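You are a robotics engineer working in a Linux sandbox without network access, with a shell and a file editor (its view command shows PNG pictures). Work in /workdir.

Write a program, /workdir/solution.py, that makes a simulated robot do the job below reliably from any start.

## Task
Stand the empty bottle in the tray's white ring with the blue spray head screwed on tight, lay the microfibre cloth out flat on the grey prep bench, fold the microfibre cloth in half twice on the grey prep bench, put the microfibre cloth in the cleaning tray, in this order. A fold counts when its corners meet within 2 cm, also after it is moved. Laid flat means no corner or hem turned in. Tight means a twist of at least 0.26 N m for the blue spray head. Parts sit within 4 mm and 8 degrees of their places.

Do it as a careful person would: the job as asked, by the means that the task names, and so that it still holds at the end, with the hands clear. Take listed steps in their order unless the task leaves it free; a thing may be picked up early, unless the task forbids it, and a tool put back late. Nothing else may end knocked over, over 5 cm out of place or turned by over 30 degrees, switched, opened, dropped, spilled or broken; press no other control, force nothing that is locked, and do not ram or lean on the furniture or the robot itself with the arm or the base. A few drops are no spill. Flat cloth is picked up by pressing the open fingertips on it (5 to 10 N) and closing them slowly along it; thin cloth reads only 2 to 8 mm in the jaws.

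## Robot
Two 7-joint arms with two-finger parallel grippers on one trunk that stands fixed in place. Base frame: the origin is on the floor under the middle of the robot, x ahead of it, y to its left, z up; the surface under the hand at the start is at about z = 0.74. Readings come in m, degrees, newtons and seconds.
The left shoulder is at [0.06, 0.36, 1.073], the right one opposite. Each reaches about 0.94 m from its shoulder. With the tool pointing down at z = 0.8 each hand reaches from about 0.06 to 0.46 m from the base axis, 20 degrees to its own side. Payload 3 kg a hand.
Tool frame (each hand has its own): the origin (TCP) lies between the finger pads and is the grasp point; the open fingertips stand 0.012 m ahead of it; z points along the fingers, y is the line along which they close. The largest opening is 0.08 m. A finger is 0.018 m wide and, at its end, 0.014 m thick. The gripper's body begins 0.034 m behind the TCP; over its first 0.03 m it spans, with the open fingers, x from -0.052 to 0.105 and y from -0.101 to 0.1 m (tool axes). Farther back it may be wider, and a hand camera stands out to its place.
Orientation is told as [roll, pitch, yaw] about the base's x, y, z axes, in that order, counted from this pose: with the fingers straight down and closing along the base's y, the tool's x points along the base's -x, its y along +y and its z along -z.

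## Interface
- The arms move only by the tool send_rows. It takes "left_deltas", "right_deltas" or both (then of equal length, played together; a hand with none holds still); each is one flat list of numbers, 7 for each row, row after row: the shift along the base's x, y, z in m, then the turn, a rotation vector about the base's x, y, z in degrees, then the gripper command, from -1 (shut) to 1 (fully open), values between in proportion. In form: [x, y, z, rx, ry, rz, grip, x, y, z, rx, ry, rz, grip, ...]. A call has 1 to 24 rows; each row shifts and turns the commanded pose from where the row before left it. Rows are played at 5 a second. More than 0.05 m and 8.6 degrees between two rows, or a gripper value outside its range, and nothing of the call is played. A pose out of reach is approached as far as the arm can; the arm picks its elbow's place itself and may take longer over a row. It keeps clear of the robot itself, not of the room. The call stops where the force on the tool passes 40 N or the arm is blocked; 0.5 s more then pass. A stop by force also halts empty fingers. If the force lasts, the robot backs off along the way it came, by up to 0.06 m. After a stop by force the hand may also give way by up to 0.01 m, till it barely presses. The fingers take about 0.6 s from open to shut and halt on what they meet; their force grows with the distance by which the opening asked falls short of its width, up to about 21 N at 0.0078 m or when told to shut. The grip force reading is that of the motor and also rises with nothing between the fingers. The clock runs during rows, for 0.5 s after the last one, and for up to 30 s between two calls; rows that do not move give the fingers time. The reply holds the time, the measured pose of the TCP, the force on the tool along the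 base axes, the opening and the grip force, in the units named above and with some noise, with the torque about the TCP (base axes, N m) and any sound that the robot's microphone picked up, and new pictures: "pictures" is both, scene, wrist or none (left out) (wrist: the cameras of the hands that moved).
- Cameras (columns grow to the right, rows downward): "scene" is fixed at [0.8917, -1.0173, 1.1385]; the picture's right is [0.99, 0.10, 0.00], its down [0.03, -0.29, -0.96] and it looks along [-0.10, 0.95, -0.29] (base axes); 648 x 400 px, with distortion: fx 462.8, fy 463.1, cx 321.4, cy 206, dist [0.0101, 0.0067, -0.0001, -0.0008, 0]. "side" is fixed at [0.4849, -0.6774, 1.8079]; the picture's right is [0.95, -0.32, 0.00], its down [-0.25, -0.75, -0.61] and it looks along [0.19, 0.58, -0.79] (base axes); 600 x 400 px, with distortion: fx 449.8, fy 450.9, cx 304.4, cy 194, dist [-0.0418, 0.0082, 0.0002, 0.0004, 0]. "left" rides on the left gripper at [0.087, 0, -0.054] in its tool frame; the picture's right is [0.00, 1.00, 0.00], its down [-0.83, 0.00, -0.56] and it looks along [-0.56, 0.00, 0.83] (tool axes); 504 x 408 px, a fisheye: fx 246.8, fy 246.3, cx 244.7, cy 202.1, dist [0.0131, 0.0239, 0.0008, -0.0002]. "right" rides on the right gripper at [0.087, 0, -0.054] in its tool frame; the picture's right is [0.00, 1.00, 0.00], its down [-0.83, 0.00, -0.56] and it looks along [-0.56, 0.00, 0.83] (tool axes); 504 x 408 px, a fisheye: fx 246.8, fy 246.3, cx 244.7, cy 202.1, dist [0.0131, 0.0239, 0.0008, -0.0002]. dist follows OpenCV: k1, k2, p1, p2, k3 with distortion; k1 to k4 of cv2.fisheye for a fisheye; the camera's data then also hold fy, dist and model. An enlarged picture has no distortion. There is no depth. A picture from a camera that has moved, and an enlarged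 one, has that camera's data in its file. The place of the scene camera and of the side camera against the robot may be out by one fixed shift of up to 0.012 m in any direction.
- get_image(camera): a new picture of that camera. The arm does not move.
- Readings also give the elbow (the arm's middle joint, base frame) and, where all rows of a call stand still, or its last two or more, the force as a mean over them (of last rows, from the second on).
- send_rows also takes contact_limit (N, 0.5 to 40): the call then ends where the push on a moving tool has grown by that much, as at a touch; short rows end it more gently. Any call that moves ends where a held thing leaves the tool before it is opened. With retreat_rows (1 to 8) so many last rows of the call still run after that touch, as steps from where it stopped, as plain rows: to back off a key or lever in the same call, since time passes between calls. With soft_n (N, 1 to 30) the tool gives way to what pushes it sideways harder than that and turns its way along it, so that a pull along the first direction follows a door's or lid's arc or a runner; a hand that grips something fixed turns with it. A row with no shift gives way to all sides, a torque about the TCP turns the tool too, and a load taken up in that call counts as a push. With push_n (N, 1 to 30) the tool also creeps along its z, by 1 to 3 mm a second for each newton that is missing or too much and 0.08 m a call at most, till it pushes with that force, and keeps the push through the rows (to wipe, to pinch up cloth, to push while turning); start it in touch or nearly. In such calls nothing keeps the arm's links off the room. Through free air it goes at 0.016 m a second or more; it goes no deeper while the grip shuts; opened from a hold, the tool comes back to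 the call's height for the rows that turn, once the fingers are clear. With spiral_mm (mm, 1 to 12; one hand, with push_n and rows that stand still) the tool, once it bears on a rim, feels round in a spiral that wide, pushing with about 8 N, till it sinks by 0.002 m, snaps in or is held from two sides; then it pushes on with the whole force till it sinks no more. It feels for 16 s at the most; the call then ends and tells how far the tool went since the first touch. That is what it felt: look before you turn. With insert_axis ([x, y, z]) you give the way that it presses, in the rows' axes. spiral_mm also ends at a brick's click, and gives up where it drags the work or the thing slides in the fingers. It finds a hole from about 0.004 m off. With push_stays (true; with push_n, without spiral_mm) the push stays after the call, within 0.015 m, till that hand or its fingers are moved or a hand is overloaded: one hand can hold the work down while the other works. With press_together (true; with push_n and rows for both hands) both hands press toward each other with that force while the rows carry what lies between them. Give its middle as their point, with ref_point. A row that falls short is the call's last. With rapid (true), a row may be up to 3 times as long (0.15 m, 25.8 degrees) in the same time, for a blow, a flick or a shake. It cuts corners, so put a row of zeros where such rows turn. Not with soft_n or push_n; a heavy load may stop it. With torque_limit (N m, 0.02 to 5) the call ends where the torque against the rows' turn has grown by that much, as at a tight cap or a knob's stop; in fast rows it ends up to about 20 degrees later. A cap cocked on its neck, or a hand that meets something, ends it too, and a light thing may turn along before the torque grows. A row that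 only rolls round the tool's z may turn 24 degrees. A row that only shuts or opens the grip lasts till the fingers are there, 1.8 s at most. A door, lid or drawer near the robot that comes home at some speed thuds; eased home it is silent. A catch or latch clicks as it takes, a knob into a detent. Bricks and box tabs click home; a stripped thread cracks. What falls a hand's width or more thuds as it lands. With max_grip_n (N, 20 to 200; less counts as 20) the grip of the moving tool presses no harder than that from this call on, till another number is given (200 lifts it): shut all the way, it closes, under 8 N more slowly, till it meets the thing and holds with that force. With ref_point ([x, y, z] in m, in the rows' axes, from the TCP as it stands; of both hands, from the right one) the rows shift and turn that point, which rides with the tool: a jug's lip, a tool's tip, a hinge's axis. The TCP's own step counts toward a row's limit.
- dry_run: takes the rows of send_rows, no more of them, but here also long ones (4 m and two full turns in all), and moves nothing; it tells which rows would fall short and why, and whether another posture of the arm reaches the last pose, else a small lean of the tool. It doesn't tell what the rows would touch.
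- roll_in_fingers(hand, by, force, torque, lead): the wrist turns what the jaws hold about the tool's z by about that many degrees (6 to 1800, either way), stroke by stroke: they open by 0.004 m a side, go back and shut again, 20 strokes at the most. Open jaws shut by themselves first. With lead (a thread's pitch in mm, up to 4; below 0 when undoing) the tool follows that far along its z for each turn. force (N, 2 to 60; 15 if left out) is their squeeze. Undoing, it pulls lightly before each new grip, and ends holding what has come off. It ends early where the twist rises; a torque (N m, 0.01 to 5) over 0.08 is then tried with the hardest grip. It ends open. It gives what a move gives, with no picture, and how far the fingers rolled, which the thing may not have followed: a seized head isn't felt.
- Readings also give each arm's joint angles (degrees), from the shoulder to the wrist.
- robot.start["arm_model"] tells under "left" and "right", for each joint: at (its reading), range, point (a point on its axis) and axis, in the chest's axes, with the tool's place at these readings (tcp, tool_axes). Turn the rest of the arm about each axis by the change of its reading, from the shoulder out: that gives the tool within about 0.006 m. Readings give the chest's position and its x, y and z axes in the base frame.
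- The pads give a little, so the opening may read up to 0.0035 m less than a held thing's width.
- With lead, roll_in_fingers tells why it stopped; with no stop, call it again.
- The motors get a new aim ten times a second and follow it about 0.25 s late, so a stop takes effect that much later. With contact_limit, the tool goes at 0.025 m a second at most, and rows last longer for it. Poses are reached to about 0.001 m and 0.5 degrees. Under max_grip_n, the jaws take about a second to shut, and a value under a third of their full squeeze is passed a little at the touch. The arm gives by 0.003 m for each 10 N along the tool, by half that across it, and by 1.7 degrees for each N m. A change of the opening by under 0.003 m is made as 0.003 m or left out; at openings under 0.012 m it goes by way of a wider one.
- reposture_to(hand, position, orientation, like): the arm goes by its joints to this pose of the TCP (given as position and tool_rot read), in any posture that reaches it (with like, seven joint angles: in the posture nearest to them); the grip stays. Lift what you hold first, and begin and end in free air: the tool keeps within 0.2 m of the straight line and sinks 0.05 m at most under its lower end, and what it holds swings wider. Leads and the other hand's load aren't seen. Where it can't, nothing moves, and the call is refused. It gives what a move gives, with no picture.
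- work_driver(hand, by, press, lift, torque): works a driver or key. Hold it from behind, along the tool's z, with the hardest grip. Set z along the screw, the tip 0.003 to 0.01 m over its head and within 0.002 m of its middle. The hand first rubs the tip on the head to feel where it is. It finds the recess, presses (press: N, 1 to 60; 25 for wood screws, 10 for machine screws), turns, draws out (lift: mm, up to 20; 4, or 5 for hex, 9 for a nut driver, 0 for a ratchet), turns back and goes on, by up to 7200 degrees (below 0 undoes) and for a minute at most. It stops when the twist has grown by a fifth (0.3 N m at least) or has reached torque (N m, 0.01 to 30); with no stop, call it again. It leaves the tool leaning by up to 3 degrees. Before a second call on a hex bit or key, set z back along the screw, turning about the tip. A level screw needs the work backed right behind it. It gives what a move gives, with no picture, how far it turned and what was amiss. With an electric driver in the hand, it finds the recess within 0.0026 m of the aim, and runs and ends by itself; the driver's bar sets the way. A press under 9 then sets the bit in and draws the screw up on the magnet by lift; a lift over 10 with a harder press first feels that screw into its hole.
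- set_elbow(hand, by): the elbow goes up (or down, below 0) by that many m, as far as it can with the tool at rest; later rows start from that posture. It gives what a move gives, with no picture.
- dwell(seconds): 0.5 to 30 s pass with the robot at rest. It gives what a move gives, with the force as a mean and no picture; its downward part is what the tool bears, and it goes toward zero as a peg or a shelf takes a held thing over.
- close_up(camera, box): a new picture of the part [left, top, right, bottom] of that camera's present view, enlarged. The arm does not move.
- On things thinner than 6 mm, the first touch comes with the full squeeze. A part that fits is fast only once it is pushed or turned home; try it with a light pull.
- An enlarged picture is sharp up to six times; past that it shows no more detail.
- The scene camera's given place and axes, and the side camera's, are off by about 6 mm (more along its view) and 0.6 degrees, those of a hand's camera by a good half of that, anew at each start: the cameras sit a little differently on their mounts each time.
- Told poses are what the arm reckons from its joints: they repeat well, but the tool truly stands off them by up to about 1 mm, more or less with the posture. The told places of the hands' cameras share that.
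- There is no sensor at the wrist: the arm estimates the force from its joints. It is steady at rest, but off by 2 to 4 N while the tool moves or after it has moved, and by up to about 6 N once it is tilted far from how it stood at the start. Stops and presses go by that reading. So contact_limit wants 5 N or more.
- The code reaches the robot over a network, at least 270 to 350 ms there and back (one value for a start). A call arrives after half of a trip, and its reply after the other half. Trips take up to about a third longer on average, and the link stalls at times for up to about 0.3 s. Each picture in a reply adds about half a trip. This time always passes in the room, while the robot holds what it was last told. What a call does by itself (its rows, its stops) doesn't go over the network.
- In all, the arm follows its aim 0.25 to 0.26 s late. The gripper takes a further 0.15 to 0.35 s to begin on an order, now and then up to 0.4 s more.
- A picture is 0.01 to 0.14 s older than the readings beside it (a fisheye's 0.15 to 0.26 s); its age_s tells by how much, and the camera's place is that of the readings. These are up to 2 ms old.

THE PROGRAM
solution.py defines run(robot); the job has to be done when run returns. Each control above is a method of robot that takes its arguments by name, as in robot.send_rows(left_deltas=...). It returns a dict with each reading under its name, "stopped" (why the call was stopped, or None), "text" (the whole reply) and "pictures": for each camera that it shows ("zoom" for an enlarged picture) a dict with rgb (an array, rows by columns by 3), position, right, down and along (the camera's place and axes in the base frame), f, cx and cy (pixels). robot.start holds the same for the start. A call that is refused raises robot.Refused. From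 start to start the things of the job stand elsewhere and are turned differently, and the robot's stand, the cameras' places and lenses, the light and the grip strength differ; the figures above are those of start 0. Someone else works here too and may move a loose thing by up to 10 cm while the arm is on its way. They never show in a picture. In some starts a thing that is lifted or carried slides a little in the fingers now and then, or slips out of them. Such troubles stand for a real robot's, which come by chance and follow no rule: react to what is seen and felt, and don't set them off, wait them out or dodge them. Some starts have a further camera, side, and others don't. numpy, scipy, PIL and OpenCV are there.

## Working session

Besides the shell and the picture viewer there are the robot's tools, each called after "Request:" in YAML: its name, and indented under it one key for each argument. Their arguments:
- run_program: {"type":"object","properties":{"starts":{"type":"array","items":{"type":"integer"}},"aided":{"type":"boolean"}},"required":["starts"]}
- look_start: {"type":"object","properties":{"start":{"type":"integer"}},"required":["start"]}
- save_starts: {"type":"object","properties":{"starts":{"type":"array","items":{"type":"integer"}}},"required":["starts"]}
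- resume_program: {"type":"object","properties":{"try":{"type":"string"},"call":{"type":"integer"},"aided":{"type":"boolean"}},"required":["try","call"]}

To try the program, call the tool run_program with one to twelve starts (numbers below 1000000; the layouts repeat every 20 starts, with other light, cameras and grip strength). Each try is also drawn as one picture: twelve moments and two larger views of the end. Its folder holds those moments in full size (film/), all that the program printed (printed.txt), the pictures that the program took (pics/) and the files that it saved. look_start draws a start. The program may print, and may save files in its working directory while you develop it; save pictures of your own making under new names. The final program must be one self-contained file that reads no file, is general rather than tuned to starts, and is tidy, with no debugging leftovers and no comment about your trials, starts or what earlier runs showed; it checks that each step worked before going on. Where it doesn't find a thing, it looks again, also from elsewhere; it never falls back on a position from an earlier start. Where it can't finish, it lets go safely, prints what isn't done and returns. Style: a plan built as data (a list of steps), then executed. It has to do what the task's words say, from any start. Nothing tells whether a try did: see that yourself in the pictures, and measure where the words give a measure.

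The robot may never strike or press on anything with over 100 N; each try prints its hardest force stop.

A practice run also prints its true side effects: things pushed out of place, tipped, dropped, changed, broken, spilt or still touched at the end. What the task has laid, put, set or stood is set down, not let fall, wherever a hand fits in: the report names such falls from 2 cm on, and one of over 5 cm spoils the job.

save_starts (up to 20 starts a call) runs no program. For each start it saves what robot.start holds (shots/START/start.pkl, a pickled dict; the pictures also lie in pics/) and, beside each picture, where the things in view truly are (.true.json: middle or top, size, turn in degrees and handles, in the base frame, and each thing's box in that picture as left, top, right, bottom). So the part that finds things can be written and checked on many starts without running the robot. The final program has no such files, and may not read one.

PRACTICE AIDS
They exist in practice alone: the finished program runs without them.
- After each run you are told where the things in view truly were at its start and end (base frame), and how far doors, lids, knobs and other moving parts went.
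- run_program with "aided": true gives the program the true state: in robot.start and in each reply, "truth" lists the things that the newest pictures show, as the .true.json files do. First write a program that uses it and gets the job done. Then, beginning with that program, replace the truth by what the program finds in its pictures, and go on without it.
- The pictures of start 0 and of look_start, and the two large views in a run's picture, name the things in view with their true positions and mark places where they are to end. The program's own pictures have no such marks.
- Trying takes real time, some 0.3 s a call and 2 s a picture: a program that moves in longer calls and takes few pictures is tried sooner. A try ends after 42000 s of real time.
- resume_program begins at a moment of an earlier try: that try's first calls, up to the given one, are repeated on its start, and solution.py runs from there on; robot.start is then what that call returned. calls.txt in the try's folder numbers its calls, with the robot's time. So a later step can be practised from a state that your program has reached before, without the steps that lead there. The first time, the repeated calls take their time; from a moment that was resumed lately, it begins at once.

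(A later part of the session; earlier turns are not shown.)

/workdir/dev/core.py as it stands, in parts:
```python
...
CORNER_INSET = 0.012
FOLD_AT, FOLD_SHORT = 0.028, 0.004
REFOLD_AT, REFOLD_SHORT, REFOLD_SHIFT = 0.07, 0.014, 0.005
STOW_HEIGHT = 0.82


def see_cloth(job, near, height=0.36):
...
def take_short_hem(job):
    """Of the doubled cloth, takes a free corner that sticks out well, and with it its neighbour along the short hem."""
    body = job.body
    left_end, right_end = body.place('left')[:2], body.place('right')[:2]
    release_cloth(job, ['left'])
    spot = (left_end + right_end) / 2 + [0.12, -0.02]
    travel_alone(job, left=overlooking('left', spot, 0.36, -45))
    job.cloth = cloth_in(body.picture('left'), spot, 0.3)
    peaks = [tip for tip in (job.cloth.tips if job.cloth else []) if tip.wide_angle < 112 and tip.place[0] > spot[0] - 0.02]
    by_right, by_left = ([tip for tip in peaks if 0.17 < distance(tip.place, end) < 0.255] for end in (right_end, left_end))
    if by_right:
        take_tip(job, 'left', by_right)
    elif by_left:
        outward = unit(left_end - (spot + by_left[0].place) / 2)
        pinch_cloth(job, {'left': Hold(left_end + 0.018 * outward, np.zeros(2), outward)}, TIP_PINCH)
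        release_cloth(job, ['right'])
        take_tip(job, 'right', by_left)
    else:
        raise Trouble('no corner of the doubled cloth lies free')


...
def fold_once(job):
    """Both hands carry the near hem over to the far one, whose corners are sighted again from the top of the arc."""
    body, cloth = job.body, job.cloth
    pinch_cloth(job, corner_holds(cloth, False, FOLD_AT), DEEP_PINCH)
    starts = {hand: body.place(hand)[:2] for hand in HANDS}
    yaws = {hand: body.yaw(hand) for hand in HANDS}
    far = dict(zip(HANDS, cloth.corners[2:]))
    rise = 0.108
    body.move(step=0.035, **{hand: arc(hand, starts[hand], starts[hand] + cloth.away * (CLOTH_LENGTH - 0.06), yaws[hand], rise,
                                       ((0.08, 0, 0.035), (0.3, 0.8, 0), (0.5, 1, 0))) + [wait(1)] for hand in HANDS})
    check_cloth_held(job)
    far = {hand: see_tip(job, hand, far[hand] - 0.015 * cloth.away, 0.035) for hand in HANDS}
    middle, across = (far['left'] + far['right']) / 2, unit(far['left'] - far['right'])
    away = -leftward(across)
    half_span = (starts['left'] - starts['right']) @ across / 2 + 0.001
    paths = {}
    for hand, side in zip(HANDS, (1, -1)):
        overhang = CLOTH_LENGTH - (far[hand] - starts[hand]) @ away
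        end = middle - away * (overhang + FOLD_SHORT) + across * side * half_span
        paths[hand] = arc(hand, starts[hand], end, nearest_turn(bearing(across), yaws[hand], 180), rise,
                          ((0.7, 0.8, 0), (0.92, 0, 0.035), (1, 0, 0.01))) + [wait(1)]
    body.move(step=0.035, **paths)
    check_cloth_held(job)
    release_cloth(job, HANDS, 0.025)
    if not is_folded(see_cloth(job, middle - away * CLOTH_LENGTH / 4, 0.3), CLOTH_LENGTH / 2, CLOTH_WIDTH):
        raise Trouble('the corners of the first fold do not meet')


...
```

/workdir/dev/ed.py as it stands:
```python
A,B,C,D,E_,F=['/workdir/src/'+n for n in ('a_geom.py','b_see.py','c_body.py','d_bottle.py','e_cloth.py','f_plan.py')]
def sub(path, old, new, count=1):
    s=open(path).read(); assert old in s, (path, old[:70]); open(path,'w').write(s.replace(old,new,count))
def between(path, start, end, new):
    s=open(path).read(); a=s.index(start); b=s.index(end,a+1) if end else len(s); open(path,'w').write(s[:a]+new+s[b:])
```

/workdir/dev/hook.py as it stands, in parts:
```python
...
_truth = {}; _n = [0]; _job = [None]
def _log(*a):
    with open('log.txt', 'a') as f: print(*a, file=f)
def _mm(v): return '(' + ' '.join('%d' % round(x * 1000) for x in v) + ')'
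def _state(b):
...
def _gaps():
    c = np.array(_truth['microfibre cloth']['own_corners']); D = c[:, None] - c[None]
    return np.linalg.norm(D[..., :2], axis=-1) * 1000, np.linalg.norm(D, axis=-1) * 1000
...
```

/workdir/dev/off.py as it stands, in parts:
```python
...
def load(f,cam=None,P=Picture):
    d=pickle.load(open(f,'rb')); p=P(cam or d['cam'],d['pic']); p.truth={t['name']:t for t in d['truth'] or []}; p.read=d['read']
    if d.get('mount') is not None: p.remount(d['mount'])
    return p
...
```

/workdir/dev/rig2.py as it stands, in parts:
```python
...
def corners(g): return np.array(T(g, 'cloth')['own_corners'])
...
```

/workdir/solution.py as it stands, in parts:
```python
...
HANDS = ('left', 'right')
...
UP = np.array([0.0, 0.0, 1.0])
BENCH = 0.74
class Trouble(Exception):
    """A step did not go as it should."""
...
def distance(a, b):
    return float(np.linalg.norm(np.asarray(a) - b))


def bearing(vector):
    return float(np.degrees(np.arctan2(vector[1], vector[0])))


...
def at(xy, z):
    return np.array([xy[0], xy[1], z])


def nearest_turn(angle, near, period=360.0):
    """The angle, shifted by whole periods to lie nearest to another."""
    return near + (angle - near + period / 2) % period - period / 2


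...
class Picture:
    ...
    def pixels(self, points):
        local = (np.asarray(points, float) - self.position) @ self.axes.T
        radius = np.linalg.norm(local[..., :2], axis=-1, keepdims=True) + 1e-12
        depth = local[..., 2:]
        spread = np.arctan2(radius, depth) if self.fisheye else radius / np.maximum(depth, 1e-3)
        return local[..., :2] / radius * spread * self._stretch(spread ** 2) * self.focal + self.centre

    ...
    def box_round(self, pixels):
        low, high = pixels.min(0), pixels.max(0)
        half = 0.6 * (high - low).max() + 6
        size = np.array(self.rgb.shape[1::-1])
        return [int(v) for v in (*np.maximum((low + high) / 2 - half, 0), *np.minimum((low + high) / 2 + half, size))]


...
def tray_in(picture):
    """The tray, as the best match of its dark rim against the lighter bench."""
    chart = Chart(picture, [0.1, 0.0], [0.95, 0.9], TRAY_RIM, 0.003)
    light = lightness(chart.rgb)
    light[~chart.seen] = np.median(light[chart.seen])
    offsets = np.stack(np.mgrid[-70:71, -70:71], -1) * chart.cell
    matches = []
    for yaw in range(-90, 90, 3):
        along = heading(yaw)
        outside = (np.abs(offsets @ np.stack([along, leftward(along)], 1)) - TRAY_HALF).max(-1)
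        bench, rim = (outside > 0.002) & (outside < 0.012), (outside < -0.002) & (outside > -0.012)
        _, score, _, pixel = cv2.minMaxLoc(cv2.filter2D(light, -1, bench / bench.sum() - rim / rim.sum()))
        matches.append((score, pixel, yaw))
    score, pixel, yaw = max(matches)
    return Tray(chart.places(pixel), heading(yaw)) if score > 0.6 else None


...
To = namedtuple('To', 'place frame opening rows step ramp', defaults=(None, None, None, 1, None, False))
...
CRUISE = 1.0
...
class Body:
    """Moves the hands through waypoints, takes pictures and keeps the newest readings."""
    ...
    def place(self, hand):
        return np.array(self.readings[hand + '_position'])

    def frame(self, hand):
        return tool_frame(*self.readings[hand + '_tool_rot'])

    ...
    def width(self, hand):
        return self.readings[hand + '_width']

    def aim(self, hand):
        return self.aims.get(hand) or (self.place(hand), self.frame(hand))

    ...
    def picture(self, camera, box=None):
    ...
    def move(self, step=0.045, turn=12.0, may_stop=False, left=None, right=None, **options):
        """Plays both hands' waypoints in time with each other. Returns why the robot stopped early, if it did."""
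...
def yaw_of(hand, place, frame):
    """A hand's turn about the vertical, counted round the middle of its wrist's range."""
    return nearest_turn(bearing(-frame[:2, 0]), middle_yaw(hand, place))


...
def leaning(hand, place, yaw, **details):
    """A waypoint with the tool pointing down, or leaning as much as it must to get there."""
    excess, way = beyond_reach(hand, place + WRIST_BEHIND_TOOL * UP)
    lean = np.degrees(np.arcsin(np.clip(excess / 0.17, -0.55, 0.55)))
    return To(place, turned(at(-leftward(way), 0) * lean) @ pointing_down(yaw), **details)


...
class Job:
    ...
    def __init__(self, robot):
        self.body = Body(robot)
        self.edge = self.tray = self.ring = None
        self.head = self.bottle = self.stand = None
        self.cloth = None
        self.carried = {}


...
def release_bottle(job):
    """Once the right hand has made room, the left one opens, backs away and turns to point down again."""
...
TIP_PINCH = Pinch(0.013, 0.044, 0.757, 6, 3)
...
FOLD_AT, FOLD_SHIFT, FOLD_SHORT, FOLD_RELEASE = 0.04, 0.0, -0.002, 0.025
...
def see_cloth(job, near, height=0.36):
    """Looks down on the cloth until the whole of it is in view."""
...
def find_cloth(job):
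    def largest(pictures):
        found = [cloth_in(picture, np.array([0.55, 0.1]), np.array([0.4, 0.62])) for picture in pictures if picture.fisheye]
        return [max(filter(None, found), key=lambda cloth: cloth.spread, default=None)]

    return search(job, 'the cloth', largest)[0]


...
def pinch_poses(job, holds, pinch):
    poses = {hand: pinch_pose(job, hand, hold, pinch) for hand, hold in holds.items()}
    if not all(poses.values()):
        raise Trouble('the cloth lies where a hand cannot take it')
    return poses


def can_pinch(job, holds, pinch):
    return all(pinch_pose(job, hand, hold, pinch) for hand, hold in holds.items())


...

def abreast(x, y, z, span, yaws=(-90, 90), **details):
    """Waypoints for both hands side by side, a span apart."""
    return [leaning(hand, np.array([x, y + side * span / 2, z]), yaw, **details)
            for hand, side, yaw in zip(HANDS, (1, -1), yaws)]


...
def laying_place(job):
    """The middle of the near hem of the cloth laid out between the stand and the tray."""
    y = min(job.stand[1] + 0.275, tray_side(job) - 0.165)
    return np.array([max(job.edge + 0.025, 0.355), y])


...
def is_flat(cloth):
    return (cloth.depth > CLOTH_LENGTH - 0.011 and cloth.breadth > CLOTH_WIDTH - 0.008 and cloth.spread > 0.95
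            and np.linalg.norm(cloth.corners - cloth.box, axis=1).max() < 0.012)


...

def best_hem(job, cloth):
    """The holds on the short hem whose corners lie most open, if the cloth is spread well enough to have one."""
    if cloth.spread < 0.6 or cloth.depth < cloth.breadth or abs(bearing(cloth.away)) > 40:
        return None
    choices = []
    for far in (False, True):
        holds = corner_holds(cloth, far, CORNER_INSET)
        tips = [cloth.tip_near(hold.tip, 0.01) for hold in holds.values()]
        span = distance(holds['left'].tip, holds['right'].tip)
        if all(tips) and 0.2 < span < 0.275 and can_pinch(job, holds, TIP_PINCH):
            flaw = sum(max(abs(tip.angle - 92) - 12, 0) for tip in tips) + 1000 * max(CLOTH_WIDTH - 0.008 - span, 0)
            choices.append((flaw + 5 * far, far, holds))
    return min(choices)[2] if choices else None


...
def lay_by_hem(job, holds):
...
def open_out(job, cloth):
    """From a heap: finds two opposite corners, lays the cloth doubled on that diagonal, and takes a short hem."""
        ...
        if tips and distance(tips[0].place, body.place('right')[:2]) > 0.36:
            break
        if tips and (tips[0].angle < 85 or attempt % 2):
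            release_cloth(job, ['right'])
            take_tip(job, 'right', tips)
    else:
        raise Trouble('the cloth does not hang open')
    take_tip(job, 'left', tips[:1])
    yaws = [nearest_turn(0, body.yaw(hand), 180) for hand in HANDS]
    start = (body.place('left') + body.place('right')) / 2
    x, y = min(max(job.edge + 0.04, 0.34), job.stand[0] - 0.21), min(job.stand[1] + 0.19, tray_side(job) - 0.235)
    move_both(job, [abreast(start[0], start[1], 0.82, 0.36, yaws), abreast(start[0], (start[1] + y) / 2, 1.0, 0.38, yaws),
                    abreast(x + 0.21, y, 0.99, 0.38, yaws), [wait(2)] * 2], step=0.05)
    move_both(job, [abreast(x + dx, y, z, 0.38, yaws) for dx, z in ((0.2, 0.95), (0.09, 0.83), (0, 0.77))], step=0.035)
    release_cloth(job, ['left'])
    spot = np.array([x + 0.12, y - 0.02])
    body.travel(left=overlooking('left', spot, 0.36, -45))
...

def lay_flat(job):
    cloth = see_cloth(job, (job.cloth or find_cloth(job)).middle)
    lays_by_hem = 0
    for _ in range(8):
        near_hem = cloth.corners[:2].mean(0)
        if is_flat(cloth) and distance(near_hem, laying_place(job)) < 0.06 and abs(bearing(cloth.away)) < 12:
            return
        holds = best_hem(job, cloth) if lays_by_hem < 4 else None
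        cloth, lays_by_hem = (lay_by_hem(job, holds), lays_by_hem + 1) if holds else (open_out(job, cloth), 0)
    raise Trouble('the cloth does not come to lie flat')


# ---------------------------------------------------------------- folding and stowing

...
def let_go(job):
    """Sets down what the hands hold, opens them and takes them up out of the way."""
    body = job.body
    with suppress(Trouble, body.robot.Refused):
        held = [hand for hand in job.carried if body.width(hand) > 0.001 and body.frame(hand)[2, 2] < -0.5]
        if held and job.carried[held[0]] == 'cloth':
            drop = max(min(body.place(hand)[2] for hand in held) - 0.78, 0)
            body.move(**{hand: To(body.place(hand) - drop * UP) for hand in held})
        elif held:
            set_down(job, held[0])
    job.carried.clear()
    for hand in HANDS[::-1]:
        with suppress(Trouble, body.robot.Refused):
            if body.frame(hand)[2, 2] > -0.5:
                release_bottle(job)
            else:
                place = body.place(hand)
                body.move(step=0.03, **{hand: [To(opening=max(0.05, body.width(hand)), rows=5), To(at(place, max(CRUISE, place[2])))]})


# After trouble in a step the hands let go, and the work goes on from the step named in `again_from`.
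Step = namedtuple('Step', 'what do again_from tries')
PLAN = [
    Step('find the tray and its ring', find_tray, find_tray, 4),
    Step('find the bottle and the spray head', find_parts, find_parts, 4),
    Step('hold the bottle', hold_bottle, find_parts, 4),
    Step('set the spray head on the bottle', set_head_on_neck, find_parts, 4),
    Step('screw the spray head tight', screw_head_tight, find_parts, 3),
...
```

```bash
cd /workdir && cat dev/hook.py dev/x1.py dev/build.py dev/ed.py dev/rep.py dev/off.py dev/mont.py dev/resume.py; ls runs | tail -5
```

```text
# ================= development logging
import os, pickle, sys, traceback
_S = int(os.getcwd().split('start')[-1]) if 'start' in os.getcwd() else 0
_truth = {}; _n = [0]; _job = [None]
def _log(*a):
    with open('log.txt', 'a') as f: print(*a, file=f)
def _mm(v): return '(' + ' '.join('%d' % round(x * 1000) for x in v) + ')'
def _state(b):
    for t in b.readings.get('truth') or []: _truth[t['name']] = t
    r = b.readings; out = []
    for h in HANDS: out.append('%s%s y%d w%.1f' % (h[0].upper(), _mm(b.place(h)), yaw_of(h, b.place(h), b.frame(h)), b.width(h) * 1000))
    if 'bottle' not in b.posts:
        out.append('T%.2f/%.2f' % (r['left_torque'][2], r['right_torque'][2]))
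        for k, n in (('b', 'empty spray bottle'), ('h', 'blue spray head')):
            if n in _truth: t = _truth[n]; out.append('%s%s y%d t%d' % (k, _mm(t['centre']), t['yaw'], t['tilt']))
    elif 'microfibre cloth' in _truth:
        t = _truth['microfibre cloth']; out.append(' '.join(_mm(np.array(c) - [0, 0, .74]) for c in t['own_corners']) + ' %s top%d' % (t['lies_open'], t['top_z'] * 1000 - 740))
    return ' '.join(out)
def _who():
    return '/'.join([f.name for f in traceback.extract_stack() if f.filename == __file__ and not f.name.startswith(('_', '<')) and f.name not in ('run', 'move_both', 'sight', 'travel')][-2:])
_move, _picture, _init = Body.move, Body.picture, Job.__init__
def _jinit(self, robot): _init(self, robot); _job[0] = self
def _mv(self, *a, **k):
    try: return _move(self, *a, **k)
    finally:
        r = self.readings
        ex = [l[:160] for l in r['text'].split('\n') if not l.startswith(('time', 'left_', 'right_', 'left j', 'right j', 'chest', 'taken'))]
        _log('%.0f' % r['time'], _who(), _state(self), *ex)
def _pic(self, camera, box=None):
    p = _picture(self, camera, box); r = self.readings; _n[0] += 1; name = '%03d_%s' % (_n[0], _who().split('/')[-1]); st = _state(self)
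    pickle.dump({'pic': r['pictures'][camera if box is None else 'zoom'], 'truth': list(_truth.values()), 'cam': camera, 'mount': self.mounts[camera].error if camera in self.mounts else None,
                 'read': {k: v for k, v in r.items() if k not in ('pictures', 'arm_model')}}, open(name + '.pkl', 'wb'))
    cv2.imwrite(name + '.jpg', r['pictures'][camera if box is None else 'zoom']['rgb'][:, :, ::-1])
    if box is None: _log('%.0f' % r['time'], 'PIC', name, camera)
    return p
Body.move, Body.picture, Job.__init__ = _mv, _pic, _jinit
def _wrap(name, show):
    f = globals()[name]
    def _g(*a, **k):
        v = f(*a, **k); _log('   >', name, show(v)); return v
    globals()[name] = _g
_wrap('fit_pose', lambda v: '%s %s %.2f' % (np.round(v[0][:3] * 1000, 1), np.round(v[0][3:], 1), v[1] * 1000)) if 0 else None
_wrap('see_head', lambda v: '%s %s' % (np.round(v[:3] * 1000, 1), np.round(v[3:], 1)))
_wrap('head_in_hand', lambda v: '%s %s' % (np.round(v[:3] * 1000, 1), np.round(v[3:], 1)))
_wrap('see_bottle', lambda v: np.round(v * 1000, 1)); _wrap('fit_ring', lambda v: np.round(v * 1000, 1)); _wrap('see_tip', _mm); _wrap('cinch', lambda v: '%.2f' % v)
_wrap('see_cloth', lambda c: 'd%.0f b%.0f s%.2f gaps%s corners %s' % (c.depth * 1000, c.breadth * 1000, c.spread, _mm(np.linalg.norm(c.corners - c.box, axis=1)), ' '.join(map(_mm, c.corners))))
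def _gaps():
    c = np.array(_truth['microfibre cloth']['own_corners']); D = c[:, None] - c[None]
    return np.linalg.norm(D[..., :2], axis=-1) * 1000, np.linalg.norm(D, axis=-1) * 1000
def _step(s):
    def _do(job):
        _log('==', s.what)
        try: s.do(job)
        except Exception as e: _log('!!', repr(e)); raise
        t = job.body.readings['time']
        if 'microfibre cloth' in _truth:
            h, d = _gaps()
            if s.do is lay_flat: print('flat t%d open %s' % (t, _truth['microfibre cloth']['lies_open']))
            if s.do is fold_once: print('fold1', np.sort(h, 1)[:, 1].round().astype(int)[[0, 2]], np.sort(d, 1)[:, 1].max().round())
            if s.do in (fold_again, stow_cloth): print(s.do.__name__, 't%d xy %d 3d %d' % (t, h.max(), d.max()))
    _do.__name__ = s.do.__name__
    return _do
_dos = {s.do: _step(s) for s in PLAN}
PLAN[:] = [s._replace(do=_dos[s.do], again_from=_dos[s.again_from]) for s in PLAN]

# ================= parallel experiment
def _rel(job, tag):
    _state(job.body); c = np.array(_truth['microfibre cloth']['own_corners']); c[:, 2] -= .74
    h, d = _gaps(); away, across = job.cloth.away, job.cloth.across
    R = np.array([[*away, 0], [*across, 0], [0, 0, 1]]); c = c[_order[0]] @ R.T
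    if tag.startswith('f1'): s = ' '.join(_mm([*(c[a] - c[b])[:2], c[a][2], c[b][2]]) for a, b in ((1, 0), (3, 2)))
    else: s = 'z%d ' % round(c[0][2] * 1000) + ' '.join(_mm([*(c[a] - c[0])[:2], c[a][2]]) for a in (1, 3, 2)) + ' xy %d 3d %d' % (h.max(), d.max())
    _log('##', tag, s, 'top%d' % (_truth['microfibre cloth']['top_z'] * 1000 - 740), 'd%.0f b%.0f' % (job.cloth.depth * 1000, job.cloth.breadth * 1000))
_order = [None]
def _note_order(job):
    _state(job.body); c = np.array(_truth['microfibre cloth']['own_corners'])[:, :2]
    _order[0] = [int(np.argmin(np.linalg.norm(c - job.cloth.corners[k], axis=1))) for k in (3, 1, 2, 0)]   # far right, near right, far left, near left
def _side(job):
    where = job.cloth.middle
    p = job.body.picture('scene'); job.body.picture('scene', p.box_round(p.pixels(np.array([at(where + d, BENCH) for d in ([.09, .05], [-.09, -.05])]))))
_V1 = [(0.04, Pinch(0.032, 0.05, 0.757, 6, 0)), (0.045, Pinch(0.008, 0.04, 0.757, 6, 3)), (0.055, Pinch(0.013, 0.044, 0.757, 6, 3)), (0.016, Pinch(0.034, 0.05, 0.757, 6, 0))]
_V2 = [(0.065, Pinch(0.015, 0.05, 0.759, 8, 5)), (0.045, Pinch(0.010, 0.044, 0.759, 8, 5)), (0.08, Pinch(0.010, 0.044, 0.759, 8, 5))]
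_cycle = [0]
def _f1(job):
    global FOLD_AT, FOLD_PINCH
    _cycle[0] += 1; k = (_S + _cycle[0]) % 4; FOLD_AT, FOLD_PINCH = _V1[k]; _note_order(job)
    _log('## flat t%d' % job.body.readings['time'], _truth['microfibre cloth']['lies_open'])
    try: fold_once(job)
    finally: _rel(job, 'f1 v%d' % k)
    if (_S // 4 + _cycle[0]) % 2:
        c = job.cloth
        pat(job, 'left', [c.box[0] + c.away * 0.016 - c.across * s for s in (0.02, 0.073, 0.127, 0.18, 0.234)], nearest_turn(bearing(c.away), 0, 180), 0.757, clear=0.03)
        see_cloth(job, c.middle, 0.3); _rel(job, 'f1 patted')
def _f2(job):
    global REFOLD_AT, EDGE_PINCH
    k = (_S + _cycle[0]) % 3; REFOLD_AT, EDGE_PINCH = _V2[k]
    try: fold_again(job)
    finally: _rel(job, 'f2 v%d' % k)
    _side(job); c = job.cloth; yaw = nearest_turn(bearing(c.across), -90, 180)
    pat(job, 'left', [c.box[2] - c.across * 0.022 - c.away * s for s in (0.03, 0.085, 0.14)], yaw, 0.7635)
    see_cloth(job, c.middle, 0.28); _rel(job, 'f2 loop'); c = job.cloth
    pat(job, 'left', [c.box[3] + c.across * s - c.away * 0.032 for s in (0.07, 0.025)], yaw, 0.7635)
    see_cloth(job, c.middle, 0.28); _rel(job, 'f2 corn'); _side(job)
def _stow(job):
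    try: stow_cloth(job)
    finally: _rel(job, 'tray')
def _lay(job): _log('== lay'); _try(lay_flat, job)
def _try(f, job):
    try: f(job)
    except Exception as e: _log('!!', repr(e)); raise
def _lay2(job): _lay(job)
def _mk(f): return lambda job: _try(f, job)
PLAN[6:10] = [Step('lay', _lay, _lay, 5), Step('f1', _mk(_f1), _lay, 2), Step('f2', _mk(_f2), _lay, 2),
              Step('lay2', _lay2, _lay2, 4), Step('f1', _mk(_f1), _lay2, 2), Step('f2', _mk(_f2), _lay2, 2), Step('stow', _mk(_stow), _lay2, 1)]
import sys, glob
parts=[open(f).read() for f in sorted(glob.glob('/workdir/src/[a-z]_*.py'))]
open('/workdir/dev/core.py','w').write(''.join(parts))
if len(sys.argv)>1:
    open('/workdir/solution.py','w').write(''.join(parts)+''.join(open(f).read() for f in sys.argv[1:] if f!='clean'))
A,B,C,D,E_,F=['/workdir/src/'+n for n in ('a_geom.py','b_see.py','c_body.py','d_bottle.py','e_cloth.py','f_plan.py')]
def sub(path, old, new, count=1):
    s=open(path).read(); assert old in s, (path, old[:70]); open(path,'w').write(s.replace(old,new,count))
def between(path, start, end, new):
    s=open(path).read(); a=s.index(start); b=s.index(end,a+1) if end else len(s); open(path,'w').write(s[:a]+new+s[b:])
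import sys,glob,re
# short report of a run: troubles, step times, printed
for d in sorted(glob.glob('/workdir/runs/%03d_start*'%int(sys.argv[1])),key=lambda s:int(s.split('start')[-1])):
    L=open(d+'/log.txt').read().split('\n'); t='0'; out=[]
    for l in L:
        if l[:1].isdigit(): t=l.split()[0]
        if l.startswith('!!'): out.append('%s:%s'%(t,l[11:90]))
    print(d.split('/')[-1],t,*out,sep=' | ')
import sys; sys.path.insert(0,'/workdir/src'); sys.path.insert(0,'/workdir/dev')
from core import *
import pickle, glob, os
from mont import mont
np.set_printoptions(suppress=True, linewidth=200)
def load(f,cam=None,P=Picture):
    d=pickle.load(open(f,'rb')); p=P(cam or d['cam'],d['pic']); p.truth={t['name']:t for t in d['truth'] or []}; p.read=d['read']
    if d.get('mount') is not None: p.remount(d['mount'])
    return p
ST=(2,3,15,16,17,18,19)
import sys, cv2, numpy as np, os
def mont(files, out, cols=3, h=None):
    ims = [(cv2.imread(f) if os.path.exists(f) else np.zeros((50,50,3),np.uint8)) if isinstance(f, str) else f for f in files]
    if h: ims = [cv2.resize(i, (int(i.shape[1]*h/i.shape[0]), h), interpolation=cv2.INTER_AREA if i.shape[0]>h else cv2.INTER_CUBIC) for i in ims]
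    H = max(i.shape[0] for i in ims); W = max(i.shape[1] for i in ims)
    cols = min(cols, len(ims)); rows = -(-len(ims) // cols)
    M = np.zeros((rows*H, cols*W, 3), np.uint8)
    for k, (i, f) in enumerate(zip(ims, files)):
        r, c = divmod(k, cols); M[r*H:r*H+i.shape[0], c*W:c*W+i.shape[1]] = i
        if isinstance(f, str): cv2.putText(M, os.path.basename(f)[:-4], (c*W+4, r*H+14), 0, 0.45, (0,0,255), 1)
    cv2.imwrite(out, M)
if __name__ == '__main__':
    a = sys.argv[1:]; cols = 3; h = None
    while a[0].startswith('-'):
        if a[0] == '-c': cols = int(a[1])
        if a[0] == '-h': h = int(a[1])
        a = a[2:]
    mont(a, '/workdir/view/m.png', cols, h)

# ================= resumed experiments
import glob as _glob, time as _time
def _take_variant():
    for f in sorted(_glob.glob('/workdir/dev/q/*.py')):
        try: os.rename(f, f + '.taken'); return os.path.basename(f), open(f + '.taken').read()
        except OSError: pass
    return 'none', ''
def _restore(robot, folder):
    job = Job(robot); b = job.body
    for f in sorted(_glob.glob(folder + '/0[0-4]*.pkl')):
        d = pickle.load(open(f, 'rb'))
        if d['mount'] is not None: b.mounts[d['cam']].error = d['mount']
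        T = {t['name']: t for t in d['truth']}
    b.cameras = ['scene', 'left', 'right']
    job.stand = np.array(T['steel stand']['centre'][:2]); b.posts['stand'] = Post(job.stand, STAND_RADIUS, STAND_TOP)
    job.tray = Tray(np.array(T['cleaning tray']['centre'][:2]), heading(0)); job.edge = job.tray.middle[0] - 0.205
    job.ring = job.tray.middle + [0.108, 0.04]; b.posts['bottle'] = Post(job.ring, 0.04, 0.945)
    return job
def _rel(job, tag):
    _state(job.body); c = np.array(_truth['microfibre cloth']['own_corners']); c[:, 2] -= .74
    h, d = _gaps(); o = c[np.argmin(c[:, 1] + 3 * c[:, 2])] * [1, 1, 0]
    print(tag, 't%d' % job.body.readings['time'], ' '.join(_mm(x - o) for x in c), 'top%d' % (_truth['microfibre cloth']['top_z'] * 1000 - 740), 'xy %d 3d %d' % (h.max(), d.max()) if h.max() < 100 else '')
def _side(job, where):
    p = job.body.picture('scene'); job.body.picture('scene', p.box_round(p.pixels(np.array([at(where + d, BENCH) for d in ([.09, .05], [-.09, -.05])]))))
def _pat(job, hand, spots, yaw, z, opening=0.012, clear=0.035):
    b = job.body
    b.travel(**{hand: To(at(spots[0], 0.81), pointing_down(yaw), opening)})
    path = []
    for s in spots: path += [To(at(s, z + clear)), To(at(s, z), rows=2), wait(2), To(at(s, z + clear))]
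    b.move(**{hand: path}, step=0.04)
def _corners(job):
    _state(job.body); return np.array(_truth['microfibre cloth']['own_corners'])[:, :2]
030_start127
030_start128
030_start129
030_start130
030_start131
```

```bash
cd /workdir && cat > /tmp/e1.py <<'EOF'
import sys; sys.path.insert(0,'/workdir/dev')
from ed import *
sub(B, """        _, score, _, pixel = cv2.minMaxLoc(cv2.filter2D(light, -1, bench / bench.sum() - rim / rim.sum()))
""", """        _, score, _, pixel = cv2.minMaxLoc(cv2.filter2D(light, -1, bench / bench.sum() - rim / rim.sum()), over_bench)
""")
sub(B, """    matches = []
    for yaw in range(-90, 90, 3):""", """    over_bench = (chart.seen & (np.arange(len(light))[:, None] * chart.cell + chart.low[0] > 0.3)).astype(np.uint8)
    matches = []
    for yaw in range(-90, 90, 3):""")
sub(B, "if score > 0.6 else None", "if score > 0.7 else None")
sub(E_, """    by_right, by_left = ([tip for tip in peaks if 0.17 < distance(tip.place, end) < 0.255] for end in (right_end, left_end))
""", """    by_right, by_left = ([tip for tip in peaks if 0.17 < distance(tip.place, end) < min(0.25, distance(tip.place, other) - 0.03)]
                         for end, other in ((right_end, left_end), (left_end, right_end)))
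""")
sub(E_, """        if all(tips) and 0.2 < span < 0.275 and can_pinch(job, holds, TIP_PINCH):
""", """        if all(tips) and 0.2 < span < 0.275 and can_take_abreast(job, holds):
""")
sub(E_, """def best_hem(job, cloth):""", """def can_take_abreast(job, holds):
    \"\"\"Whether both hands can pinch there with their cameras to the outside.\"\"\"
    return can_pinch(job, holds, TIP_PINCH) and all(abs(yaw_of(hand, *pose[:2]) - ABREAST[hand]) < 50
                                                    for hand, pose in pinch_poses(job, holds, TIP_PINCH).items())


def best_hem(job, cloth):""")
sub(E_, "STOW_HEIGHT = 0.82\n", "STOW_HEIGHT = 0.82\nABREAST = {'left': -90, 'right': 90}\n")
sub(E_, """def abreast(x, y, z, span, yaws=(-90, 90), **details):
    \"\"\"Waypoints for both hands side by side, a span apart.\"\"\"
    return [leaning(hand, np.array([x, y + side * span / 2, z]), yaw, **details)
            for hand, side, yaw in zip(HANDS, (1, -1), yaws)]
""", """def abreast(x, y, z, span, yaws=ABREAST, **details):
    \"\"\"Waypoints for both hands side by side, a span apart.\"\"\"
    return [leaning(hand, np.array([x, y + side * span / 2, z]), yaws[hand], **details) for hand, side in zip(HANDS, (1, -1))]
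""")
sub(E_, "yaws = [nearest_turn(0, body.yaw(hand), 180) for hand in HANDS]", "yaws = {hand: nearest_turn(0, body.yaw(hand), 180) for hand in HANDS}")
between(E_, "def lay_flat(job):", "\n\n# ---", '''def lay_flat(job):
    """Lays the cloth by a hem where it shows one; where it shows none, or that keeps failing, opens it out afresh."""
    cloth = see_cloth(job, (job.cloth or find_cloth(job)).middle)
    for _ in range(8):
        near_hem = cloth.corners[:2].mean(0)
        if is_flat(cloth) and distance(near_hem, laying_place(job)) < 0.06 and abs(bearing(cloth.away)) < 12:
            job.lays_by_hem = 0
            return
        holds = best_hem(job, cloth) if job.lays_by_hem < 3 else None
        job.lays_by_hem = job.lays_by_hem + 1 if holds else 0
        cloth = lay_by_hem(job, holds) if holds else open_out(job, cloth)
    raise Trouble('the cloth does not come to lie flat')
''')
sub(D, "        self.carried = {}\n", "        self.lays_by_hem = 0\n        self.carried = {}\n")
sub(E_, "FOLD_AT, FOLD_SHORT = 0.028, 0.004", "FOLD_AT, FOLD_SHORT, FOLD_SHIFT = 0.028, 0.004, 0.006")
sub(E_, "across * side * half_span\n", "across * (side * half_span - FOLD_SHIFT)\n")
between(F, "    job.carried.clear()\n", "\n\n# After trouble", '''    job.carried.clear()
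    upright = [hand for hand in HANDS if body.frame(hand)[2, 2] < -0.5]
    for hands in [upright] + [[hand] for hand in upright]:
        with suppress(Trouble, body.robot.Refused):
            if rises := {hand: [To(opening=max(0.05, body.width(hand)), rows=5), To(at(body.place(hand), max(CRUISE, body.place(hand)[2])))]
                         for hand in hands if len(hands) == len(upright) or body.place(hand)[2] < CRUISE - 0.01}:
                body.move(step=0.03, **rises)
    if 'left' not in upright:
        with suppress(Trouble, body.robot.Refused):
            release_bottle(job)
''')
EOF
python /tmp/e1.py && cat > dev/x2.py <<'EOF'

# ================= parallel experiment
def _rel(job, tag):
    _state(job.body); c = np.array(_truth['microfibre cloth']['own_corners']); c[:, 2] -= .74
    h, d = _gaps(); away, across = job.cloth.away, job.cloth.across
    if away[0] < 0.7: away, across = np.array([1., 0]), np.array([0, 1.])
    R = np.array([[*away, 0], [*across, 0], [0, 0, 1]]); c = c[_order[0]] @ R.T
    if tag.startswith('f1'): s = ' '.join(_mm([*(c[a] - c[b])[:2], c[a][2], c[b][2]]) for a, b in ((1, 0), (3, 2)))
    else: s = 'z%d ' % round(c[0][2] * 1000) + ' '.join(_mm([*(c[a] - c[0])[:2], c[a][2]]) for a in (1, 3, 2)) + ' xy %d 3d %d' % (h.max(), d.max())
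    t = _truth['cleaning tray']
    _log('##', tag, 't%d' % job.body.readings['time'], s, 'top%d' % (_truth['microfibre cloth']['top_z'] * 1000 - 740), 'd%.0f b%.0f' % (job.cloth.depth * 1000, job.cloth.breadth * 1000), 'tray%s y%d' % (_mm(t['centre'][:2]), t['yaw']))
_order = [None]
def _note_order(job):
    _state(job.body); c = np.array(_truth['microfibre cloth']['own_corners'])[:, :2]
    _order[0] = [int(np.argmin(np.linalg.norm(c - job.cloth.corners[k], axis=1))) for k in (3, 1, 2, 0)]   # far right, near right, far left, near left
def _side(job):
    where = job.cloth.middle
    p = job.body.picture('scene'); job.body.picture('scene', p.box_round(p.pixels(np.array([at(where + d, BENCH) for d in ([.09, .05], [-.09, -.05])]))))
_pat = pat_corners
def pat_corners(job, floor):
    where = 'f2' if floor == BENCH else 'tray'
    _rel(job, where); _pat(job, floor)
    job.body.move(left=To(job.body.aim('left')[0] + 0.1 * UP)); job.body.picture('left'); _rel(job, where + ' patted')
def _around(i, before, tag):
    s = PLAN[i]
    def _do(job):
        before(job)
        try: s.do(job)
        except Exception: _rel(job, tag + ' FAILED'); raise
        if tag == 'f1': _rel(job, tag)
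    PLAN[i] = s._replace(do=_do)
def _b1(job):
    _note_order(job); _log('## flat t%d' % job.body.readings['time'], _truth['microfibre cloth']['lies_open'], 'shift', FOLD_SHIFT, 'stow', STOW_HEIGHT)
_around(7, _b1, 'f1'); _around(8, lambda job: 0, 'f2'); _around(9, lambda job: 0, 'tray')
_mv0 = Body.move
class _Late(BaseException): pass
def _mv1(self, *a, **k):
    if self.readings['time'] > _CAP: raise _Late
    return _mv0(self, *a, **k)
Body.move = _mv1
_run = run
def run(robot):
    try: _run(robot)
    except _Late: print('time cap')
_CAP = 520
EOF
cat > dev/v.py <<'EOF'
FOLD_SHIFT = (0.004, 0.008)[_S % 2]
REFOLD_SHORT = (0.012, 0.010)[_S % 2]
STOW_HEIGHT = (0.80, 0.82, 0.84)[_S % 3]
EOF
python dev/build.py dev/hook.py dev/x2.py dev/v.py && python -c "import ast;ast.parse(open('solution.py').read())" && python - <<'EOF'
import sys; sys.path.insert(0,'/workdir/dev')
from off import *
for d in sorted(glob.glob('/workdir/runs/030_start*')):
    out=[]
    for f in sorted(glob.glob(d+'/00[1-6]*.pkl')):
        p=load(f)
        if p.fisheye and 'cleaning tray' in p.truth:
            t=tray_in(p); tr=np.array(p.truth['cleaning tray']['centre'][:2])
            out.append('%s %s'%(p.camera[0], 'None' if t is None else '%d %.2f'%(1000*distance(t.middle,tr),t.score)))
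    print(d[-3:],out)
EOF
```

```text
120 ['r 22 0.98', 'l 1 1.37', 'l 4 1.41']
121 ['r 28 0.93', 'l 6 1.07', 'l 8 1.03']
122 ['l 3 1.23']
123 ['r 23 0.83', 'l 5 0.96', 'l 5 1.00']
124 ['r 13 0.91', 'l 9 1.26', 'l 5 1.43']
125 ['r None', 'l 7 1.20', 'l 4 1.02']
126 ['r 16 0.79', 'l 13 1.25', 'l 11 1.39']
127 ['l 1 1.16']
128 ['r 19 0.83', 'l 8 1.14', 'l 2 1.07']
129 ['r 8 0.96', 'l 5 0.99', 'l 5 0.98']
130 ['r 4 1.14', 'l 5 1.15', 'l 1 1.26']
131 ['r 13 0.84', 'l 7 1.23', 'l 7 1.41']
```

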